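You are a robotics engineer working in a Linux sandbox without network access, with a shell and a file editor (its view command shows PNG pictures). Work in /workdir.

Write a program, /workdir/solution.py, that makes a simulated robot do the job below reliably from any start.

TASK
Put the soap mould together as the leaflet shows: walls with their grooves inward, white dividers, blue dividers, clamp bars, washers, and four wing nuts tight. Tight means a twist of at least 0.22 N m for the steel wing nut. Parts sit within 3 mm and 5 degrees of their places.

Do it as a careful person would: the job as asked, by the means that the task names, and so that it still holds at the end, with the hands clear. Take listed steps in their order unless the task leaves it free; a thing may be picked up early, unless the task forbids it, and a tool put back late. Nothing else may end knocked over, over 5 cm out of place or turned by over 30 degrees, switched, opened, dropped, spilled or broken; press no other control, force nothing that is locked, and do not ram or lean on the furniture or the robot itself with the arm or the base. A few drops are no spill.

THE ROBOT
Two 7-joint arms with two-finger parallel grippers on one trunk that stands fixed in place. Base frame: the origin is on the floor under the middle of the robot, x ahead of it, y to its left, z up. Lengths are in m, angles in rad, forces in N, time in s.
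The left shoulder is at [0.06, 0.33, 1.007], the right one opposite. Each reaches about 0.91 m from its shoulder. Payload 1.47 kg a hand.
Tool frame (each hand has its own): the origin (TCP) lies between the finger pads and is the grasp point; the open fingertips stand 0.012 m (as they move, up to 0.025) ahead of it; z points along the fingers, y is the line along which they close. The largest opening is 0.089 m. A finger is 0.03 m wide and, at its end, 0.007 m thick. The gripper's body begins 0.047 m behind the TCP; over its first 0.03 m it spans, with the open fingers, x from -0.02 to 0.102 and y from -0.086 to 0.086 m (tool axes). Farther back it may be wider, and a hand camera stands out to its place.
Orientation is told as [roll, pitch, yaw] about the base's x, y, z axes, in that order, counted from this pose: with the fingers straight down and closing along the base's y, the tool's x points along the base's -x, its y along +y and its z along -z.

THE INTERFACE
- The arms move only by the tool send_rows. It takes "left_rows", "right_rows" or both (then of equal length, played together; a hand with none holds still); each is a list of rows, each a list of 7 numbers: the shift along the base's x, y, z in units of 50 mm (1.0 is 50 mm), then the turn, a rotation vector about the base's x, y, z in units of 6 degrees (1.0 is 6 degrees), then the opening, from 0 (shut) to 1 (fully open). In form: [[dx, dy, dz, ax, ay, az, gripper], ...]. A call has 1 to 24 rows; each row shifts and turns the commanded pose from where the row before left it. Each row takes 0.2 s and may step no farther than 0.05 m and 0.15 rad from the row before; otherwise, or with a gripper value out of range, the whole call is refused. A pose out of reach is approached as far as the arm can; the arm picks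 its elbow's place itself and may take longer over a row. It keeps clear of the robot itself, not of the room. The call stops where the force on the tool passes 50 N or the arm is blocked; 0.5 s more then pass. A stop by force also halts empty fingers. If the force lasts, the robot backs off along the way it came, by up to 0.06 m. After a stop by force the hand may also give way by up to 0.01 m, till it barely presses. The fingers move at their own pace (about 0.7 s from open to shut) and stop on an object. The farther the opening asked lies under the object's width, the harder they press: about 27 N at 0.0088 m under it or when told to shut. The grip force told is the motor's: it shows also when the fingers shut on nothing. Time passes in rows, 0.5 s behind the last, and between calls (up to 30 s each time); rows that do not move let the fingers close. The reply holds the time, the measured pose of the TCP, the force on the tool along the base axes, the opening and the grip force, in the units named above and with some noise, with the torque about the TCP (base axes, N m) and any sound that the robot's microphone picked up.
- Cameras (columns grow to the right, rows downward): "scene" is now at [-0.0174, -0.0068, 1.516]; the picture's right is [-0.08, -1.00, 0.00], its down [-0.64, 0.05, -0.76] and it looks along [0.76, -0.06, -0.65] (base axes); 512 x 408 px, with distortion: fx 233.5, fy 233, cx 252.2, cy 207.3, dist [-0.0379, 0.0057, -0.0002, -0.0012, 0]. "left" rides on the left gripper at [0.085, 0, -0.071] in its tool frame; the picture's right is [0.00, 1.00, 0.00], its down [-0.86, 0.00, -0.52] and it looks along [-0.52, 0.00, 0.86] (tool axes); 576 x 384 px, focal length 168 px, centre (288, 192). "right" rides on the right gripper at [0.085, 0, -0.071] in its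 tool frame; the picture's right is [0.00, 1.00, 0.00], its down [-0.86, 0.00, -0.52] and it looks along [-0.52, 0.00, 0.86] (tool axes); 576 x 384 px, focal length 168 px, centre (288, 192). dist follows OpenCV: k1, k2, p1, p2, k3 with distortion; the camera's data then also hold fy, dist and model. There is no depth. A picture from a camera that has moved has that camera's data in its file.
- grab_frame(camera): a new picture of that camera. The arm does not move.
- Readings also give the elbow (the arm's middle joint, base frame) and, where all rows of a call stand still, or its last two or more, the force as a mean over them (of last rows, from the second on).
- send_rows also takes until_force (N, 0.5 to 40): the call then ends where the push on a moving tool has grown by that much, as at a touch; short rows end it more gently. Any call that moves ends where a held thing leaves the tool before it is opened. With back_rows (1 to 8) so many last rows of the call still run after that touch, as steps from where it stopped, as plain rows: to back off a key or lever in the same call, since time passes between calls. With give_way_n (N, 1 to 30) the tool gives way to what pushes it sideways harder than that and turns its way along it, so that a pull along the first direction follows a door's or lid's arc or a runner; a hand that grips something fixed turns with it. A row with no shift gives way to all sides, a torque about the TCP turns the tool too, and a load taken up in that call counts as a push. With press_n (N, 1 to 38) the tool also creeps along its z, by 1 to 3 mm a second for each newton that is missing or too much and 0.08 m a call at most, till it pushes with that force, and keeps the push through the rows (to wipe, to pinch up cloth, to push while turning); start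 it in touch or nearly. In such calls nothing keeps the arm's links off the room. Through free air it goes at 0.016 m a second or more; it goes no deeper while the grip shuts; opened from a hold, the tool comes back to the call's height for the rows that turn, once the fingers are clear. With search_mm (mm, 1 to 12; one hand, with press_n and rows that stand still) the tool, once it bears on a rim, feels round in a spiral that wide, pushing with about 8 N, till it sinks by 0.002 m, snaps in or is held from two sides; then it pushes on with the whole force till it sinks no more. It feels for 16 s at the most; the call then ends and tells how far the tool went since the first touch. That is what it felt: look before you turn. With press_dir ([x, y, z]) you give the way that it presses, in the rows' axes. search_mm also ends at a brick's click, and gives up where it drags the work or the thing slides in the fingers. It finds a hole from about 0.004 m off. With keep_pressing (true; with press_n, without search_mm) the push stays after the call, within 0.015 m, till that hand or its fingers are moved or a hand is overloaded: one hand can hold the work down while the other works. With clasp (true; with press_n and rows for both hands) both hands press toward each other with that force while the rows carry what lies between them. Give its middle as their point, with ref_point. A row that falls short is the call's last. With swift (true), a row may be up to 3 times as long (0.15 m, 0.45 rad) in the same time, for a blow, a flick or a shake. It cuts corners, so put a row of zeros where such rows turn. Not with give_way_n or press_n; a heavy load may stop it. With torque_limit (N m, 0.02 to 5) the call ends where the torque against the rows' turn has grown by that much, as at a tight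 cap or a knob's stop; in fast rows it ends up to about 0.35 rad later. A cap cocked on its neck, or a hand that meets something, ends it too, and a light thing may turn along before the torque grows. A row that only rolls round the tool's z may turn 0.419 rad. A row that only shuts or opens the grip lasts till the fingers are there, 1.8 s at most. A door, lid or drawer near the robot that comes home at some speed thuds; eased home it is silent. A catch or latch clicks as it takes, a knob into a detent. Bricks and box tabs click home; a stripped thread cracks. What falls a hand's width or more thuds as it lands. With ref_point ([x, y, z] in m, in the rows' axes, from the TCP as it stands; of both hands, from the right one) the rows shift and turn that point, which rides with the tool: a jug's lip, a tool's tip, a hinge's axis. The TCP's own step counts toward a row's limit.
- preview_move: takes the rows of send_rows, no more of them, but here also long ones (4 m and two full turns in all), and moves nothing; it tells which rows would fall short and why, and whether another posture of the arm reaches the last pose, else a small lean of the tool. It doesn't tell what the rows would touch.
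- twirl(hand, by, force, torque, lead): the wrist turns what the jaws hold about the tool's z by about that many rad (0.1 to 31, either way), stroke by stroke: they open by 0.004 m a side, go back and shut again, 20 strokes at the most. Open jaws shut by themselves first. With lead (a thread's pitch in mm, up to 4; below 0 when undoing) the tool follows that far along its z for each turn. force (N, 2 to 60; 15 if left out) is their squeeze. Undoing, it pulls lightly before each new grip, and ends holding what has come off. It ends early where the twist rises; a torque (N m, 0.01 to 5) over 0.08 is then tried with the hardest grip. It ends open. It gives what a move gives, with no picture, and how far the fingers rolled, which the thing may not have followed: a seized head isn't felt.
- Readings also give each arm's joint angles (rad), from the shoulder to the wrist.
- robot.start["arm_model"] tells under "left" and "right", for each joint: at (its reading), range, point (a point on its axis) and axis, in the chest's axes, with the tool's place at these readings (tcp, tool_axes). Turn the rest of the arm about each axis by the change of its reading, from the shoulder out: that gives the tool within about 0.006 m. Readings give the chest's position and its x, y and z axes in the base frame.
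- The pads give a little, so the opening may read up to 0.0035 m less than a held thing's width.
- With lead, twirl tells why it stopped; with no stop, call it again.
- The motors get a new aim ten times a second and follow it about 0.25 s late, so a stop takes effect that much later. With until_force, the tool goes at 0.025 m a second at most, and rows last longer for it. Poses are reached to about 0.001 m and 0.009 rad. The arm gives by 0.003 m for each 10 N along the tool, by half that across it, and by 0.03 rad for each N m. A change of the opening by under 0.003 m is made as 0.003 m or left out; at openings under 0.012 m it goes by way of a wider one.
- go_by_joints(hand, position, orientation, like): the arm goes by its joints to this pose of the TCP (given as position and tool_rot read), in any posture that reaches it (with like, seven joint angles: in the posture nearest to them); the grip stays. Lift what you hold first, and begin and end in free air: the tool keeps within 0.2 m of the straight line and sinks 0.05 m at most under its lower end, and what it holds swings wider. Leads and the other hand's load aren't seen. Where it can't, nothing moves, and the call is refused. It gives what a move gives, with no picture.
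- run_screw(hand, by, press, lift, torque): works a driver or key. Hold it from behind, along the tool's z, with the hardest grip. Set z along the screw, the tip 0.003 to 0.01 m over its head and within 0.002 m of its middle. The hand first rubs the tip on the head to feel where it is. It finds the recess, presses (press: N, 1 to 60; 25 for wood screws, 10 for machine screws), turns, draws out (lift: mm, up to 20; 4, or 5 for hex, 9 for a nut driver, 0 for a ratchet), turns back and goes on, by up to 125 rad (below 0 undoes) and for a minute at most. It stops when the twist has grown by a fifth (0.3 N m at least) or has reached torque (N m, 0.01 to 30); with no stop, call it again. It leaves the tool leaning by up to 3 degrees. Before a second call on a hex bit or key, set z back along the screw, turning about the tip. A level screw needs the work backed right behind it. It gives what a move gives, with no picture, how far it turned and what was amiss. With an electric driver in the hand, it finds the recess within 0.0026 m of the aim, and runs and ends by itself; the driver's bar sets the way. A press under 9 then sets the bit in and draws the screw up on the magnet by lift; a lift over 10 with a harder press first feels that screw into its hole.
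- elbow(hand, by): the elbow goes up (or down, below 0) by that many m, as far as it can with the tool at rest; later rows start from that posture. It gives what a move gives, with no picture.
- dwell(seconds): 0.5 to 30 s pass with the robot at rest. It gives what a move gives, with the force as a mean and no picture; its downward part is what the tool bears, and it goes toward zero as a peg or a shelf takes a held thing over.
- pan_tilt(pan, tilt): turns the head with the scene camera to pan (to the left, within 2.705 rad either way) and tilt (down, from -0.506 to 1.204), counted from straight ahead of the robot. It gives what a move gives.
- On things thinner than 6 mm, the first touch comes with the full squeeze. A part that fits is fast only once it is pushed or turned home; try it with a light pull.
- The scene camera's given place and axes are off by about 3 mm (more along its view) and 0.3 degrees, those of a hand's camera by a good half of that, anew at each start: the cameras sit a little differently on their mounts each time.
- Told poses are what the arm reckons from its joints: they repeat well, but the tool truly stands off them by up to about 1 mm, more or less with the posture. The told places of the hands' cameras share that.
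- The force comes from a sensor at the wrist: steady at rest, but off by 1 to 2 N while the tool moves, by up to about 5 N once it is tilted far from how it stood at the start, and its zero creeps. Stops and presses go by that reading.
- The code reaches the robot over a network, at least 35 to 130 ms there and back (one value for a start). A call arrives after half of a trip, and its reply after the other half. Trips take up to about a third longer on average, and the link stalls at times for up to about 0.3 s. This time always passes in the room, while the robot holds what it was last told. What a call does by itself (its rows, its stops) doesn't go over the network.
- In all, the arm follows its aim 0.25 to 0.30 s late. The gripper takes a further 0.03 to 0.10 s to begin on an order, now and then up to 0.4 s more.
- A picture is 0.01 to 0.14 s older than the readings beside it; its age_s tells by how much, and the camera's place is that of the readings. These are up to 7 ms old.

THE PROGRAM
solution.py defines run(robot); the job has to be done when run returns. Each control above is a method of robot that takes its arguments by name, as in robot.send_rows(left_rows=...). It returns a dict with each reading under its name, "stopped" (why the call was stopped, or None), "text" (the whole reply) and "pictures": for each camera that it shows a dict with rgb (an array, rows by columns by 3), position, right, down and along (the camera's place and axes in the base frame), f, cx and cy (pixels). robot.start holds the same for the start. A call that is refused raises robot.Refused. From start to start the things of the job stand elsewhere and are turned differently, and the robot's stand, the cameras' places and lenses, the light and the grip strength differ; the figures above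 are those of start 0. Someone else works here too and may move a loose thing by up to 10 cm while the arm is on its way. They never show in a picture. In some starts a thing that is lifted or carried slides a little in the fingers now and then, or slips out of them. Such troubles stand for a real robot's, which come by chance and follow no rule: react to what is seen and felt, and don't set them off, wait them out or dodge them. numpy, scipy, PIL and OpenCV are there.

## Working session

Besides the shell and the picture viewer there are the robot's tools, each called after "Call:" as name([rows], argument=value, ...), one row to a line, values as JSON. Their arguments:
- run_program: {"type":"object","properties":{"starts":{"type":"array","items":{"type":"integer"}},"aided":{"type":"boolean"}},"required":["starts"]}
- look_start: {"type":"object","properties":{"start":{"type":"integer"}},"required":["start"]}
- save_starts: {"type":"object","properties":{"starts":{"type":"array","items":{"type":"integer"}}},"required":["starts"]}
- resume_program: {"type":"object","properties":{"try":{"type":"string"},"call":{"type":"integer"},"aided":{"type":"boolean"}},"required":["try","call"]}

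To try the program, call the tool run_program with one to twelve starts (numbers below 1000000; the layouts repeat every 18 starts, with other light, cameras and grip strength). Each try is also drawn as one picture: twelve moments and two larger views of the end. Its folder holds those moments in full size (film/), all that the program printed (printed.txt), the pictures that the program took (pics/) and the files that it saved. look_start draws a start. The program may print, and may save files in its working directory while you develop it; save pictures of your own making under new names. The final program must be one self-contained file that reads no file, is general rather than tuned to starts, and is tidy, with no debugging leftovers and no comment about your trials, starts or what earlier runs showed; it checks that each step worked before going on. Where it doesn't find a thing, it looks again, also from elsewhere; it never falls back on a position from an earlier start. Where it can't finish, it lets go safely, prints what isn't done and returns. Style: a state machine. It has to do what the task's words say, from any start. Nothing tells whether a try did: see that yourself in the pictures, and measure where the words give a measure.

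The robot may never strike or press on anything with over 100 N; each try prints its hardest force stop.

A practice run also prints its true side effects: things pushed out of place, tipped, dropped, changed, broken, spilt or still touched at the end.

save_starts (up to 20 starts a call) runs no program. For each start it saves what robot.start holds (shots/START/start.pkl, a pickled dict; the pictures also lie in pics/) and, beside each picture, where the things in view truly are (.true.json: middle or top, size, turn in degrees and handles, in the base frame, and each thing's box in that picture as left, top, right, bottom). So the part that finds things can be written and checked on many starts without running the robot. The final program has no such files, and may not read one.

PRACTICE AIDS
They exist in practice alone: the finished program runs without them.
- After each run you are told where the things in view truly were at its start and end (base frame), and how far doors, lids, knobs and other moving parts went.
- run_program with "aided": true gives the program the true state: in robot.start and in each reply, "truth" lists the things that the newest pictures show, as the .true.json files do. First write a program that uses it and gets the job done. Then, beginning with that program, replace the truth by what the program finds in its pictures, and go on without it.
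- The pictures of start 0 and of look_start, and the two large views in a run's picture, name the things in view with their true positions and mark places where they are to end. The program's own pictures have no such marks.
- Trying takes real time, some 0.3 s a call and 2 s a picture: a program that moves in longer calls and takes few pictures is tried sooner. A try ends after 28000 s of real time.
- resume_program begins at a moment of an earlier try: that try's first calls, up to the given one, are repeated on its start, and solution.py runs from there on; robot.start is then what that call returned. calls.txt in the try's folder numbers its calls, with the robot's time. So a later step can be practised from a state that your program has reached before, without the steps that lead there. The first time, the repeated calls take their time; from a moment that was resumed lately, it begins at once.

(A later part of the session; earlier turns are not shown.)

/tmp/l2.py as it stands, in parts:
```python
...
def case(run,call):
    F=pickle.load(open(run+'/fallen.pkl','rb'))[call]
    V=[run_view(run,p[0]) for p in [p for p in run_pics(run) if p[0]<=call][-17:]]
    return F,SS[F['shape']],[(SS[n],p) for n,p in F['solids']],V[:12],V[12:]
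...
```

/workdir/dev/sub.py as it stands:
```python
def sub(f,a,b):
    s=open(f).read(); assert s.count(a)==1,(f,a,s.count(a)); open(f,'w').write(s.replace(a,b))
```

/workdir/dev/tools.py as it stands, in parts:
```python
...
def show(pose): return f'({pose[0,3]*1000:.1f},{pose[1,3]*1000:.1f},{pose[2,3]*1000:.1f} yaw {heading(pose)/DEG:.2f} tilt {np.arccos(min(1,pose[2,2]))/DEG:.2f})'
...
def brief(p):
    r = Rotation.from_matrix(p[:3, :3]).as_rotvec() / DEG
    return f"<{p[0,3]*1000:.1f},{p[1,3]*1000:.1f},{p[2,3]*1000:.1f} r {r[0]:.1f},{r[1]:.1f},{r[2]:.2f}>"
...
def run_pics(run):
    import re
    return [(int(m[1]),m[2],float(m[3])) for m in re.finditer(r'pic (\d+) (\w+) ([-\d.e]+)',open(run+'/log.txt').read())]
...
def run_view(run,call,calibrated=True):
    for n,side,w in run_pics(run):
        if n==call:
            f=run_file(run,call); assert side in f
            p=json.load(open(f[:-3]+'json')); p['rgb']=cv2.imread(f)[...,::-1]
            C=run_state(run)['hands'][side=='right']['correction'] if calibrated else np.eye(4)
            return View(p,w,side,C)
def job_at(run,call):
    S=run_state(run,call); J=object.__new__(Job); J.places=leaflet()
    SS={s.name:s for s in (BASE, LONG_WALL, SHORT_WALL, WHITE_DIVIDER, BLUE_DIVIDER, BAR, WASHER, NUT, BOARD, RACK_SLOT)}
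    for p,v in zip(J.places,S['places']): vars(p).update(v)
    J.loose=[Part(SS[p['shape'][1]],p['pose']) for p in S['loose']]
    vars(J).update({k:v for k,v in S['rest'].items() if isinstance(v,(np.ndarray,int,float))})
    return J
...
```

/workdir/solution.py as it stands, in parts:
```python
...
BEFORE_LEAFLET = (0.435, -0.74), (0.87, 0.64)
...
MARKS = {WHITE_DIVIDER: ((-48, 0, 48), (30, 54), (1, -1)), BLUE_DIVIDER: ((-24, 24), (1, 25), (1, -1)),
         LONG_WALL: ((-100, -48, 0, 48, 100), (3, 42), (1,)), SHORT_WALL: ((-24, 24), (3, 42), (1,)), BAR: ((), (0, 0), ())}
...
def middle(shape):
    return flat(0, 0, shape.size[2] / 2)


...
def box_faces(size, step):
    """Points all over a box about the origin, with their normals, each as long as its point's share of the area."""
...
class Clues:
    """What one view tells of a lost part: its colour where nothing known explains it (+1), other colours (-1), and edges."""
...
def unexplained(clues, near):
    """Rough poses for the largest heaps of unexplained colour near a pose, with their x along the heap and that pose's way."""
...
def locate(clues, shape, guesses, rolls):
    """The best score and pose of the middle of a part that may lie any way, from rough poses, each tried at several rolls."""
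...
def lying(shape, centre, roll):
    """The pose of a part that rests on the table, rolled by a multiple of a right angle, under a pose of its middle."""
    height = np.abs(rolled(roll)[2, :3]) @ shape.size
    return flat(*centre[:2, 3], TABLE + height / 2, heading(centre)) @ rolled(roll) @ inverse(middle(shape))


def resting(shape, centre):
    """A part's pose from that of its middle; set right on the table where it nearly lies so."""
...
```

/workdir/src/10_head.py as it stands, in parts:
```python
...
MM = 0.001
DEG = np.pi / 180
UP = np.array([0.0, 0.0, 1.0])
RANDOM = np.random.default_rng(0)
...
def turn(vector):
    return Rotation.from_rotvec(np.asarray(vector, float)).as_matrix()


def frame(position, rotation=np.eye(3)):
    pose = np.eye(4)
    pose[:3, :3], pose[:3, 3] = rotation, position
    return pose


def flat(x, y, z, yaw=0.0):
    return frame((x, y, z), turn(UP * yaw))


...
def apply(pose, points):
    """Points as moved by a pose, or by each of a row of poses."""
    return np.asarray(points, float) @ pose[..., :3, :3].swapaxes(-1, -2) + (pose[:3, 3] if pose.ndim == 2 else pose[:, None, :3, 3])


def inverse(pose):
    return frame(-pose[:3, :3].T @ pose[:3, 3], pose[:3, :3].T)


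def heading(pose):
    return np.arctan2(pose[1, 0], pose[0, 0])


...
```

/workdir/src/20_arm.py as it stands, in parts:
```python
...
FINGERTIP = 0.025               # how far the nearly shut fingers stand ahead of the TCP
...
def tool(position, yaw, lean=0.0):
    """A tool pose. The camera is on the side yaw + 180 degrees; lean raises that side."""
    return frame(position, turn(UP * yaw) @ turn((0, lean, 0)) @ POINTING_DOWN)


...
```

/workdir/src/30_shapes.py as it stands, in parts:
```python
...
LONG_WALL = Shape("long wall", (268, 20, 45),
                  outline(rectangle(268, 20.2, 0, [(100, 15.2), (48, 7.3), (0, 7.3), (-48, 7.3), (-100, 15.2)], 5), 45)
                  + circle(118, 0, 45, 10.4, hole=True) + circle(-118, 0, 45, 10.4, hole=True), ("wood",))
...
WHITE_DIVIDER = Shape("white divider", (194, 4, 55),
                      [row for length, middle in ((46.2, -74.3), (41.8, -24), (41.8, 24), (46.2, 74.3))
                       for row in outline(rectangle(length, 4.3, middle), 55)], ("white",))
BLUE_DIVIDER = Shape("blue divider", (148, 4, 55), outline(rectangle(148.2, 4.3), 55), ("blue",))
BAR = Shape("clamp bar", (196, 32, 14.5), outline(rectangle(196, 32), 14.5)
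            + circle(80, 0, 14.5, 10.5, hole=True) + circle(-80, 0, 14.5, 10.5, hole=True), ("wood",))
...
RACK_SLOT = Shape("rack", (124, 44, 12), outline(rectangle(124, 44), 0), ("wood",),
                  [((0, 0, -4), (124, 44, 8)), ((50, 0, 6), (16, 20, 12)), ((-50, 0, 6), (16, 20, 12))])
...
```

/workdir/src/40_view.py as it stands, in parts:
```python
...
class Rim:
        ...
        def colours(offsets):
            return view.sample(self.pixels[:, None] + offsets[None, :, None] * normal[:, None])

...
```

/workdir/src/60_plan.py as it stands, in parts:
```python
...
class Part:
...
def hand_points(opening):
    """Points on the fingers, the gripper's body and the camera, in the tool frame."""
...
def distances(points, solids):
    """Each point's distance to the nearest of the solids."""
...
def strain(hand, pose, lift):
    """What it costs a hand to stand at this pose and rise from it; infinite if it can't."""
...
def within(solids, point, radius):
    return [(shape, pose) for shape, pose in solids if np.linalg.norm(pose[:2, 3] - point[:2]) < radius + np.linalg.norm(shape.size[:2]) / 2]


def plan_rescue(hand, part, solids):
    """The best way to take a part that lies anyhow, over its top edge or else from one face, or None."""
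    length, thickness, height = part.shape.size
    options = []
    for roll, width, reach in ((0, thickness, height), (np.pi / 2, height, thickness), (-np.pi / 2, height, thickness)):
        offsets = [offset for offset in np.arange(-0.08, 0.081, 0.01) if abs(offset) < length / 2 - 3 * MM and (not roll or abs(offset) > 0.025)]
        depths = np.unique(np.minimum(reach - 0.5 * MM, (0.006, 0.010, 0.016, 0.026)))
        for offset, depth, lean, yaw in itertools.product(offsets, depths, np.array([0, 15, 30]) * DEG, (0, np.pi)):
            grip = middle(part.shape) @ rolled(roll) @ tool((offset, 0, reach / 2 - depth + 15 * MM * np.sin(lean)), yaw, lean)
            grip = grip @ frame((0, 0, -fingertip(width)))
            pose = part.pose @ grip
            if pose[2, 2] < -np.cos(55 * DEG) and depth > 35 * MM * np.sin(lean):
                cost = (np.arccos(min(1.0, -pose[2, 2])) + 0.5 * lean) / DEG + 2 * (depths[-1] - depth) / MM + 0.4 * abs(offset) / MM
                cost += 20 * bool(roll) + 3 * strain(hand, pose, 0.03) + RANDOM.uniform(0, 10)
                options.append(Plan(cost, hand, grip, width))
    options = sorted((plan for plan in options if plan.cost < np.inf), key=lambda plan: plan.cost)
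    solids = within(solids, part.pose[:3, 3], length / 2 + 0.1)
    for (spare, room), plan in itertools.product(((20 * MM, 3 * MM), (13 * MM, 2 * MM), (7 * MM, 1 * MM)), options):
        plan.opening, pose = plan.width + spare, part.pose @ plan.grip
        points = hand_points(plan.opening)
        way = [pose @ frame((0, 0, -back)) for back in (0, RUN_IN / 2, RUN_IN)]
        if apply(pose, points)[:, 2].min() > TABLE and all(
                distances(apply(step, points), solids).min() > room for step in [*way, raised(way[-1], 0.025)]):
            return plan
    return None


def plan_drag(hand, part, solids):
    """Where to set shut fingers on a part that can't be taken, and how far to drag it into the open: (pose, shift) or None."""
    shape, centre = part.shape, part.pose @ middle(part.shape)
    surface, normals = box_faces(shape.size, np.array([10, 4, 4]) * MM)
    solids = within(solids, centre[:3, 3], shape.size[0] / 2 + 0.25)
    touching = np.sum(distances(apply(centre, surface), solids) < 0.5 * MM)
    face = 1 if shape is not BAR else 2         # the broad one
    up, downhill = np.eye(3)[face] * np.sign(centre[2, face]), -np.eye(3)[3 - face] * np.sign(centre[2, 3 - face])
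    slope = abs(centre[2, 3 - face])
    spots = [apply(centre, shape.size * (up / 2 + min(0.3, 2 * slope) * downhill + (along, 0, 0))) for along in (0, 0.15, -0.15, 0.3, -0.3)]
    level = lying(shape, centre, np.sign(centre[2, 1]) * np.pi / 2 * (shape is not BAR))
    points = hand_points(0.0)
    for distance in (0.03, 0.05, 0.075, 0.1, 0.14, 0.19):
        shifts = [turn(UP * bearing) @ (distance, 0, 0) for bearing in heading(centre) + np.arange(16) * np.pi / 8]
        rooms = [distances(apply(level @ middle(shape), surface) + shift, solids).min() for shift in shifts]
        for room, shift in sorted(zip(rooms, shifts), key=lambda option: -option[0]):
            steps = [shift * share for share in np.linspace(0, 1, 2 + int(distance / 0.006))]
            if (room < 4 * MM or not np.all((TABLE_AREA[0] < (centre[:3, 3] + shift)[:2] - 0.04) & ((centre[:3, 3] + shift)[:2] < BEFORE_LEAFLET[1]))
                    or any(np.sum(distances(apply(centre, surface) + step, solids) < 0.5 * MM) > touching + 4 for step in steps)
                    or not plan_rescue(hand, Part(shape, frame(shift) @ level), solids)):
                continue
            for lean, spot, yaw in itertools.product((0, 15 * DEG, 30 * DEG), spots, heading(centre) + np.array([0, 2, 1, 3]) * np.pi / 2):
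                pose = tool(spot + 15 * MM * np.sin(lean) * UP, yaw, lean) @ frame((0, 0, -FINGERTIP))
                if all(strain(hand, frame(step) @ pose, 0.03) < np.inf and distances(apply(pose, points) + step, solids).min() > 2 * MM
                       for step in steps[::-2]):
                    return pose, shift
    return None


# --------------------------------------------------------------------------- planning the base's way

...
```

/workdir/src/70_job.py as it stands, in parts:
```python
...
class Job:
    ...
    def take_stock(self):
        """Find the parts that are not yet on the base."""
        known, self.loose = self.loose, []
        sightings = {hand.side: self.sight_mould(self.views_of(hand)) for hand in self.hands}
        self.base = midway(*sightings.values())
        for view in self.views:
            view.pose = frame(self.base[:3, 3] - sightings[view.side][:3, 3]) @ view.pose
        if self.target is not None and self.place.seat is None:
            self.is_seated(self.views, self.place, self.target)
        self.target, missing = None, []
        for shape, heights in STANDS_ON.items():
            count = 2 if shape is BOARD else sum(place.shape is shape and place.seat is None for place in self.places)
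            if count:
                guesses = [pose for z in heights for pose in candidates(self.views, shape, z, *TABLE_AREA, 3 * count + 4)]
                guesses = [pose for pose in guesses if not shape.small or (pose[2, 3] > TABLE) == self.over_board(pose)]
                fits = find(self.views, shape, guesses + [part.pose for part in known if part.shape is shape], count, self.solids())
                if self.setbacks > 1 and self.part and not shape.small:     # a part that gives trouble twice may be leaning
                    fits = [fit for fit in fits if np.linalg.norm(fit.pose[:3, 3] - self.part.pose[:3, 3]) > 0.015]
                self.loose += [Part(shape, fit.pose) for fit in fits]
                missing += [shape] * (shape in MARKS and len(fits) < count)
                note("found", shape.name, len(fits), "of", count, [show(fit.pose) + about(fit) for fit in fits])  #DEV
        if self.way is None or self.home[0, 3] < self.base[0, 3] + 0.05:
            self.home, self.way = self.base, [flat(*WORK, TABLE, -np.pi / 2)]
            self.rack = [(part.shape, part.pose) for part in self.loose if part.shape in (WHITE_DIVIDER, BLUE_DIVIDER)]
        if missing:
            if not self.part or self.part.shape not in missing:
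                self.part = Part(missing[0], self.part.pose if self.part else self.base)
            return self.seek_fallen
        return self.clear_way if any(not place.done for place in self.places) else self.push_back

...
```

View /tmp/a.png

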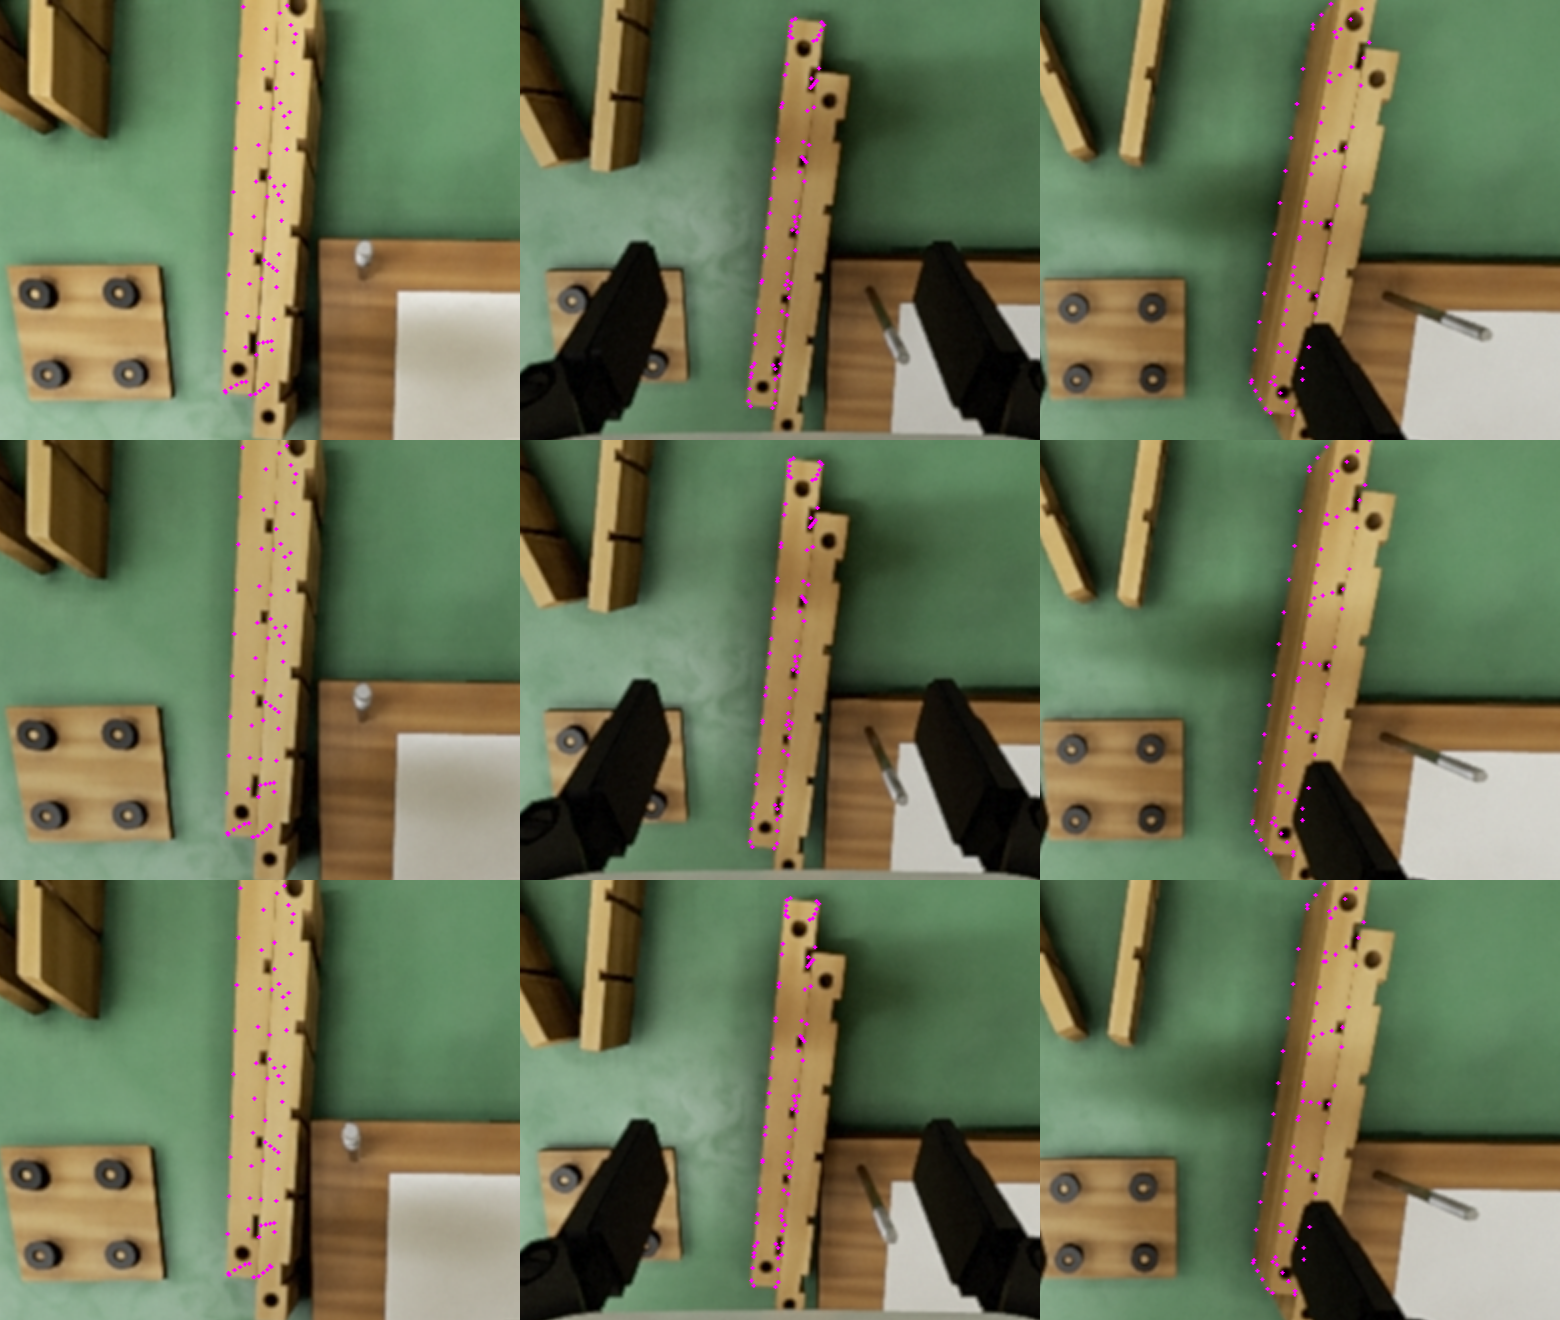

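```bash
cd /workdir && python - <<'E'
exec(open('dev/sub.py').read())
f='src/60_plan.py'
s=open(f).read()
a=s.index("def plan_drag"); b=s.index("# --------------------------------------------------------------------------- planning the base's way")
s=s[:a]+'''def touches(shape, centre):
    """Poses for shut fingers that rest on a part, the likeliest to drag it first."""
    surface, normals = box_faces(shape.size, np.array([8, 2, 2]) * MM)
    surface, level = apply(centre, surface), normals @ centre[2, :3] > 0.5 * np.linalg.norm(normals, axis=1)
    into = inverse(flat(*centre[:3, 3], heading(centre)))
    points, options = apply(into, surface), []
    span = points[level, 1].min(), points[level, 1].max()
    for along, across, aside in itertools.product((0, 0.15, -0.15, 0.3, -0.3), (0.5, 0.2, 0.8), (0, 5 * MM, -5 * MM)):
        spot = np.array([along * shape.size[0], np.interp(across, (0, 1), span) + aside])
        top = points[np.all(np.abs(points[:, :2] - spot) < (15 * MM, 7 * MM), axis=1), 2].max(initial=-1)
        for lean, yaw in itertools.product(np.array([0, 15, 30]) * DEG, np.array([0, 2, 1, 3]) * np.pi / 2):
            pose = inverse(into) @ tool((*spot, top + 15 * MM * np.sin(lean)), yaw, lean) @ frame((0, 0, -FINGERTIP))
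            cost = top + 0.1 * abs(spot[0]) + 0.02 * abs(across - 0.5) + abs(aside) + 0.03 * (lean + abs(np.sin(yaw)))
            options += [(cost, pose)] * int(top > -1)
    return [pose for _, pose in sorted(options, key=lambda option: option[0])]


def plan_drag(hand, part, solids):
    """Where to set shut fingers on a part that can't be taken, and how far to drag it into the open: (pose, shift) or None."""
    shape, centre = part.shape, part.pose @ middle(part.shape)
    surface = box_faces(shape.size, np.array([10, 4, 4]) * MM)[0]
    solids = within(solids, centre[:3, 3], shape.size[0] / 2 + 0.25)
    touching = np.sum(distances(apply(centre, surface), solids) < 0.5 * MM)
    poses, fingers = touches(shape, centre), hand_points(0.0)
    # Drawn lengthwise, a part keeps its attitude. Only a low one may be drawn sideways, and it then drops flat.
    level = lying(shape, centre, np.sign(centre[2, 1]) * np.pi / 2 * (shape is not BAR))
    ways = [(0, part.pose), (np.pi, part.pose)]
    if level[2, :3] @ centre[2, :3] > 0.5:
        ways += [(bearing, level) for bearing in np.arange(16) * np.pi / 8]
    for distance in (0.035, 0.055, 0.08, 0.11, 0.15, 0.2):
        ends = [(shift, frame(shift) @ pose) for bearing, pose in ways for shift in [turn(UP * (heading(centre) + bearing)) @ (distance, 0, 0)]]
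        rooms = [distances(apply(end @ middle(shape), surface), solids).min() + 0.005 * RANDOM.uniform() for _, end in ends]
        for index in np.argsort(rooms)[::-1]:
            shift, end = ends[index]
            steps = shift * np.linspace(1, 0, 2 + int(distance / 0.006))[:, None]
            if ((index > 1 and rooms[index] < 6 * MM) or not np.all((end[:2, 3] > np.add(BEFORE_LEAFLET[0], 0.05)) & (end[:2, 3] < BEFORE_LEAFLET[1]))
                    or any(np.sum(distances(apply(centre, surface) + step, solids) < 0.5 * MM) > 1.5 * touching + 4 for step in steps)
                    or not plan_rescue(hand, Part(shape, end), solids)):
                continue
            for pose in poses:
                if (all(strain(hand, frame(step) @ pose, 0.03) < np.inf for step in steps[[0, -1]])
                        and all(distances(apply(pose, fingers) + step, solids).min() > 2 * MM for step in steps[::2])):
                    return pose, shift
    return None


'''+s[b:]
open(f,'w').write(s)
sub(f,"np.arange(-0.08, 0.081, 0.01) if abs(offset) < length / 2 - 3 * MM","np.arange(-0.13, 0.131, 0.01) if abs(offset) < length / 2 - 3 * MM")
sub('src/70_job.py','''                if self.setbacks > 1 and self.part and not shape.small:     # a part that gives trouble twice may be leaning
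                    fits = [fit for fit in fits if np.linalg.norm(fit.pose[:3, 3] - self.part.pose[:3, 3]) > 0.015]
''','''                if self.setbacks > 1 and self.part and shape in MARKS:      # a part that gives trouble twice may be leaning
                    for fit in [fit for fit in fits if np.linalg.norm(fit.pose[:3, 3] - self.part.pose[:3, 3]) < 0.012][-1:]:
                        fits.remove(fit)
''')
E
cat > /tmp/d1.py <<'E'
__name__='x'
exec(open('/tmp/l2.py').read())
class H(Arm):
    def __init__(s,side): s.side=side; s.outward=1 if side=='left' else -1
def tryit(shape,centre,solids,side):
    part=Part(shape,resting(shape,centre)); t=time.time()
    p=plan_rescue(H(side),part,solids); print(shape.name,show(part.pose),'rescue',p and (brief(p.grip),round(p.cost),p.width,p.opening),round(time.time()-t,1))
    d=plan_drag(H(side),part,solids); print('   drag',d and (show(d[0]),d[1]*1000),round(time.time()-t,1))
F,shape,solids,S,V=case('runs/025_start66',165)
tryit(shape,flat(0.666,0.171,0.7625,173*DEG),solids,'left')
for run,call,c,shape in (('020_start57',377,(0.586,-0.189,0.742),BLUE_DIVIDER),('020_start58',190,(0.74,-0.317,0.778),WHITE_DIVIDER),('020_start59',118,(0.689,0.143,0.76),LONG_WALL),('020_start65',71,(0.475,-0.04,0.756),BAR)):
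    run='runs/'+run
    V=[run_view(run,p[0]) for p in run_pics(run) if p[0]>call][:12]
    J=job_at(run,call); J0=job_at(run,70)
    solids=J.solids()+[(RACK_SLOT,p.pose) for p in J0.loose if 'divider' in p.shape.name]
    C=[Clues(v,shape.colours[0],solids) for v in V]
    last=flat(*(np.array(c)+[0.03,0.03,0.02]),0)
    s,centre=locate(C,shape,solids,unexplained(C,last)+[last],3)
    print(run,round(s,2),show(centre),c)
    tryit(shape,centre,solids,'left' if c[1]>0 else 'right')
E
python /tmp/d1.py
```

```text
long wall (666.0,171.0,740.0 yaw 173.00 tilt 0.00) rescue ('<-123.5,0.0,57.0 r -0.0,-165.0,-0.00>', 101, np.float64(0.02), np.float64(0.04)) 0.3
   drag ('(666.0,171.0,810.0 yaw -7.00 tilt nan)', array([17.23, 30.46,  0.  ])) 0.4
   tries [0.93, 1.05, 1.07, 0.36, 0.21, 0.77, 0.42, 0.99, 0.99]
   ways [1.18, 1.12, 1.18, 1.12]
runs/020_start57 1.18 (585.0,-188.9,743.0 yaw 1.31 tilt 88.99) (0.586, -0.189, 0.742)
blue divider (584.4,-161.4,742.0 yaw 1.31 tilt 90.00) rescue ('<70.0,20.2,27.5 r 90.0,-0.0,0.00>', 56, np.float64(0.055), np.float64(0.075)) 0.0
   drag ('(540.6,-189.9,769.0 yaw 1.31 tilt 180.00)', array([34.99,  0.8 ,  0.  ])) 0.1
   tries [0.88, 0.89, 0.89, 0.83, 0.84, 0.51, 0.88, 0.88, 0.87]
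   ways [0.9, 0.76, 0.9, 0.76]
runs/020_start58 0.9 (739.2,-316.0,778.9 yaw 26.61 tilt 51.13) (0.74, -0.317, 0.778)
white divider (729.7,-296.9,761.6 yaw 26.61 tilt 51.13) rescue ('<-30.0,20.2,27.5 r 90.0,-0.0,0.00>', 79, np.float64(0.055), np.float64(0.075)) 0.0
   drag ('(733.4,-304.3,801.1 yaw 26.61 tilt 180.00)', array([31.29, 15.67,  0.  ])) 0.1
   tries [0.83, 1.09, 1.09, 1.32, 1.09, 1.09]
   ways [1.39, 1.14, 1.39, 1.14]
runs/020_start59 1.39 (689.4,143.4,759.3 yaw -7.88 tilt 117.52) (0.689, 0.143, 0.76)
long wall (686.7,123.6,769.7 yaw -7.88 tilt 117.52) rescue ('<30.0,-23.4,22.5 r -90.0,0.0,0.00>', 82, np.float64(0.045), np.float64(0.065)) 0.1
   drag ('(691.6,159.3,790.4 yaw -7.88 tilt 180.00)', array([17.7 , 30.19,  0.  ])) 0.2
   tries [0.81, 0.81, 0.81, 0.08, 0.06, 0.06]
   ways [0.87, 0.89, 0.87, 0.89]
runs/020_start65 0.89 (470.4,-39.3,758.5 yaw 81.33 tilt 73.33) (0.475, -0.04, 0.756)
clamp bar (477.2,-40.4,756.4 yaw 81.33 tilt 73.33) rescue ('<30.0,-15.0,7.3 r -90.0,0.0,0.00>', 56, np.float64(0.0145), np.float64(0.0345)) 0.0
   drag ('(474.9,-40.0,800.8 yaw -98.67 tilt 180.00)', array([ 8.29, 54.37,  0.  ])) 0.1<string>:20: RuntimeWarning: invalid value encountered in arccos
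```

```bash
cd /workdir && wc -l src/*.py dev/*.py && cat src/10_head.py src/20_arm.py
```

```text
    56 src/10_head.py
   200 src/20_arm.py
    71 src/30_shapes.py
   170 src/40_view.py
   145 src/50_find.py
   161 src/55_fallen.py
   263 src/60_plan.py
   704 src/70_job.py
    28 dev/c1.py
    33 dev/drop.py
    47 dev/e1.py
    32 dev/e2.py
    79 dev/e3.py
    38 dev/e4.py
    76 dev/h1.py
    18 dev/h2.py
    73 dev/hooks.py
    48 dev/lib0.py
    23 dev/n1.py
    29 dev/n2.py
     2 dev/sub.py
    69 dev/tools.py
    31 dev/vis.py
  2396 total
import contextlib
import itertools

import cv2
import numpy as np
from scipy import ndimage
from scipy.optimize import linear_sum_assignment
from scipy.spatial.transform import Rotation

MM = 0.001
DEG = np.pi / 180
UP = np.array([0.0, 0.0, 1.0])
RANDOM = np.random.default_rng(0)


class Trouble(Exception):
    """A step did not work; the state machine looks again and tries anew."""


def wrap(angle, period=2 * np.pi):
    return (angle + period / 2) % period - period / 2


def turn(vector):
    return Rotation.from_rotvec(np.asarray(vector, float)).as_matrix()


def frame(position, rotation=np.eye(3)):
    pose = np.eye(4)
    pose[:3, :3], pose[:3, 3] = rotation, position
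    return pose


def flat(x, y, z, yaw=0.0):
    return frame((x, y, z), turn(UP * yaw))


def raised(pose, by):
    return flat(0, 0, by) @ pose


def apply(pose, points):
    """Points as moved by a pose, or by each of a row of poses."""
    return np.asarray(points, float) @ pose[..., :3, :3].swapaxes(-1, -2) + (pose[:3, 3] if pose.ndim == 2 else pose[:, None, :3, 3])


def inverse(pose):
    return frame(-pose[:3, :3].T @ pose[:3, 3], pose[:3, :3].T)


def heading(pose):
    return np.arctan2(pose[1, 0], pose[0, 0])


def rotation_between(start, end):
    return Rotation.from_matrix(end[:3, :3] @ start[:3, :3].T).as_rotvec()


# --------------------------------------------------------------------------- arms

POINTING_DOWN = np.diag([-1.0, 1.0, -1.0])
FULL_OPENING = 0.089
FINGERTIP = 0.025               # how far the nearly shut fingers stand ahead of the TCP
SHOULDER = {"left": np.array([0.06, 0.33, 1.007]), "right": np.array([0.06, -0.33, 1.007])}
WRIST_REACH = 0.649             # shoulder to wrist, stretched
WRIST_BACK, WRIST_ASIDE = 0.247, 0.076
SPARE_REACH = 0.007


def fingertip(opening):
    """How far the fingers stand ahead of the TCP."""
    return np.interp(opening, (0.032, 0.045, 0.055, 0.068, FULL_OPENING), (FINGERTIP, 0.0234, 0.0217, 0.0191, 0.0122))


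def tool(position, yaw, lean=0.0):
    """A tool pose. The camera is on the side yaw + 180 degrees; lean raises that side."""
    return frame(position, turn(UP * yaw) @ turn((0, lean, 0)) @ POINTING_DOWN)


def tool_yaw(pose):
    return np.arctan2(-pose[0, 1], pose[1, 1])


class Link:
    """The robot and its newest readings."""

    def __init__(self, robot):
        self.robot = robot
        self.readings = robot.start
        self.count = CALL0  #DEV

    def call(self, control, **arguments):
        self.count += 1  #DEV
        try:
            reply = getattr(self.robot, control)(**arguments)
        except self.robot.Refused as refusal:
            raise Trouble(f"{control} was refused: {refusal}") from None
        trace(self, control, arguments, reply)  #DEV
        if "left_position" in reply:
            self.readings = reply
        return reply


class Arm:
    """One arm, moved by absolute tool poses."""

    def __init__(self, link, side):
        self.link, self.side = link, side
        self.outward = 1 if side == "left" else -1
        self.aim = self.pose
        self.opening = self.width

    def reading(self, name):
        return self.link.readings[f"{self.side}_{name}"]

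    @property
    def pose(self):
        rotation = Rotation.from_euler("xyz", self.reading("tool_rot")).as_matrix()
        return frame(self.reading("position"), rotation @ POINTING_DOWN)

    @property
    def position(self):
        return np.array(self.reading("position"))

    @property
    def width(self):
        return self.reading("width")

    @property
    def force(self):
        return np.array(self.reading("contact_force"))

    def spare_reach(self, pose):
        """How far the arm is from being stretched at this pose."""
        axis = pose[:3, 2]
        span = pose[:3, 3] - WRIST_BACK * axis - SHOULDER[self.side]
        along = span @ axis
        across = np.linalg.norm(span - along * axis) - WRIST_ASIDE
        return WRIST_REACH - np.hypot(along, across)

    def wrist_angle(self, pose):
        """The last joint's place at this pose, from 0 to 2 pi; both ends are out of its range."""
        span = pose[:3, 3] - WRIST_BACK * pose[:3, 2] - SHOULDER[self.side]
        return (tool_yaw(pose) - np.arctan2(span[1], span[0])) % (2 * np.pi)

    def yaw_change(self, goal):
        """The turn to the goal's yaw that keeps the last joint within its range."""
        now = np.pi + self.outward * self.reading("joint angles")[6]
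        rough = self.wrist_angle(goal) - now
        return rough + wrap(tool_yaw(goal) - tool_yaw(self.aim) - rough)

    def within_reach(self, pose):
        """The pose, drawn toward the shoulder as far as is needed to reach it."""
        inward = (SHOULDER[self.side] - pose[:3, 3]) * (1, 1, 0)
        while self.spare_reach(pose) < SPARE_REACH:
            pose = frame(pose[:3, 3] + 0.005 * inward, pose[:3, :3])
        return pose

    def path(self, goal, step, swing=0.14, spin=None, start=None):
        """Poses from the start, or the present aim, to the goal, a row apart."""
        start = self.aim if start is None else start
        spin = self.yaw_change(goal) if spin is None else spin
        shift = goal[:3, 3] - start[:3, 3]
        tilt = Rotation.from_matrix(start[:3, :3].T @ turn(-UP * spin) @ goal[:3, :3]).as_rotvec()
        count = int(np.ceil(max(1, np.linalg.norm(shift) / step, np.hypot(spin, np.linalg.norm(tilt)) / swing)))
        return [frame(start[:3, 3] + shift * part, turn(UP * spin * part) @ start[:3, :3] @ turn(tilt * part))
                for part in np.arange(1, count + 1) / count]

    def arch(self, goal, height, step=0.04):
        """A path that rises to a height, crosses over and comes down on the goal."""
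        rise, fall = (self.within_reach(raised(pose, max(0.0, height - pose[2, 3]))) for pose in (self.aim, goal))
        poses = self.path(rise, step, spin=0.0) if self.aim[2, 3] < height else []
        poses += self.path(fall, step, start=poses[-1] if poses else None)
        return poses + self.path(goal, 0.6 * step, spin=0.0, start=fall)

    def rows(self, poses):
        rows = []
        for before, after in zip([self.aim] + poses, poses):
            shift, rotation = after[:3, 3] - before[:3, 3], rotation_between(before, after)
            rows.append([*map(float, shift / 0.05), *map(float, rotation / (6 * DEG)),
                         float(np.clip(self.opening / FULL_OPENING, 0, 1))])
        return rows

    def move(self, goal, step=0.04, swing=0.14, spin=None, **stops):
        """Go straight to a pose. Returns why the arm stopped early, or None."""
        return follow({self: self.path(goal, step, swing, spin)}, **stops)

    def trim(self, goal, step, **stops):
        """Go to a pose close by."""
        return self.move(goal, step, spin=wrap(tool_yaw(goal) - tool_yaw(self.aim)), **stops)

    def spin(self, angle, swing, **stops):
        return self.move(frame(self.aim[:3, 3], turn(UP * angle) @ self.aim[:3, :3]), swing=swing, spin=angle, **stops)

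    def twist_holds(self, least):
        """Whether the clockwise twist on the tool is at least so much, as the median of several readings."""
        twists = [self.reading("ft_torque")[2]]
        while len(twists) < 5 and np.median(twists) > 0.8 * least:
            self.link.call("dwell", seconds=0.5)
            twists.append(self.reading("ft_torque")[2])
        note("      ", twists) if len(twists) > 1 else None  #DEV
        return np.median(twists) >= least

    def shift(self, by, step=0.02, **stops):
        goal = frame(self.aim[:3, 3] + by, self.aim[:3, :3])
        return self.move(goal, step, spin=0.0, **stops)

    def travel(self, goal, height, step=0.04):
        """Go to a pose through free air."""
        stopped = follow({self: self.arch(goal, height, step)})
        if stopped:
            raise Trouble(f"the {self.side} arm stopped on its way: {stopped}")

    def untwist(self):
        """Bring the elbow back on top, as a twisted shoulder runs into its stop on a long reach."""
        if abs(self.reading("joint angles")[2]) > 0.6:
            pose = self.within_reach(raised(self.aim, max(0.0, 0.95 - self.aim[2, 3])))
            self.move(pose, spin=0.0)
            x, y, _ = pose[:3, 3] - SHOULDER[self.side]
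            like = [-self.outward * np.arctan2(y, x), 0.3, 0, 2, 0, 0.9, self.outward * (self.wrist_angle(pose) - np.pi)]
            orientation = Rotation.from_matrix(pose[:3, :3] @ POINTING_DOWN).as_euler("xyz")
            before = self.reading("joint angles")  #DEV
            self.link.call("go_by_joints", hand=self.side, position=pose[:3, 3].tolist(), orientation=orientation.tolist(),
                           like=list(map(float, like)))
            note("untwist", self.side, before, self.reading("joint angles"), brief(inverse(pose) @ self.pose))  #DEV

    def grip(self, opening):
        self.opening = opening
        follow({self: [self.aim]})
        return self.width

    def anchor(self):
        """In free air the measured pose scatters about the true aim by half a servo step."""
        pose = self.pose
        offset = np.clip(0.7 * (self.aim[:3, 3] - pose[:3, 3]), -0.6 * MM, 0.6 * MM)
        twist = np.clip(0.7 * rotation_between(pose, self.aim), -0.005, 0.005)
        self.aim = frame(pose[:3, 3] + offset, turn(twist) @ pose[:3, :3])


def follow(paths, **stops):
    """Play the arms' paths together. Returns why they stopped early, or None."""
    length = max(map(len, paths.values()))
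    paths = {arm: poses + poses[-1:] * (length - len(poses)) for arm, poses in paths.items()}
    link = next(iter(paths)).link
    for first in range(0, length, 24):
        pieces = {arm: poses[first:first + 24] for arm, poses in paths.items()}
        reply = link.call("send_rows", **{f"{arm.side}_rows": arm.rows(poses) for arm, poses in pieces.items()}, **stops)
        stopped = reply["stopped"] or ("out of reach" if "out of reach" in reply["text"] else None)
        for arm, poses in pieces.items():
            moved = np.linalg.norm(poses[-1][:3, 3] - arm.aim[:3, 3]) > 0.02
            arm.aim = arm.pose if stopped else poses[-1]
            if moved and not stops:
                arm.anchor()
        if stopped:
            return stopped
    return None
```

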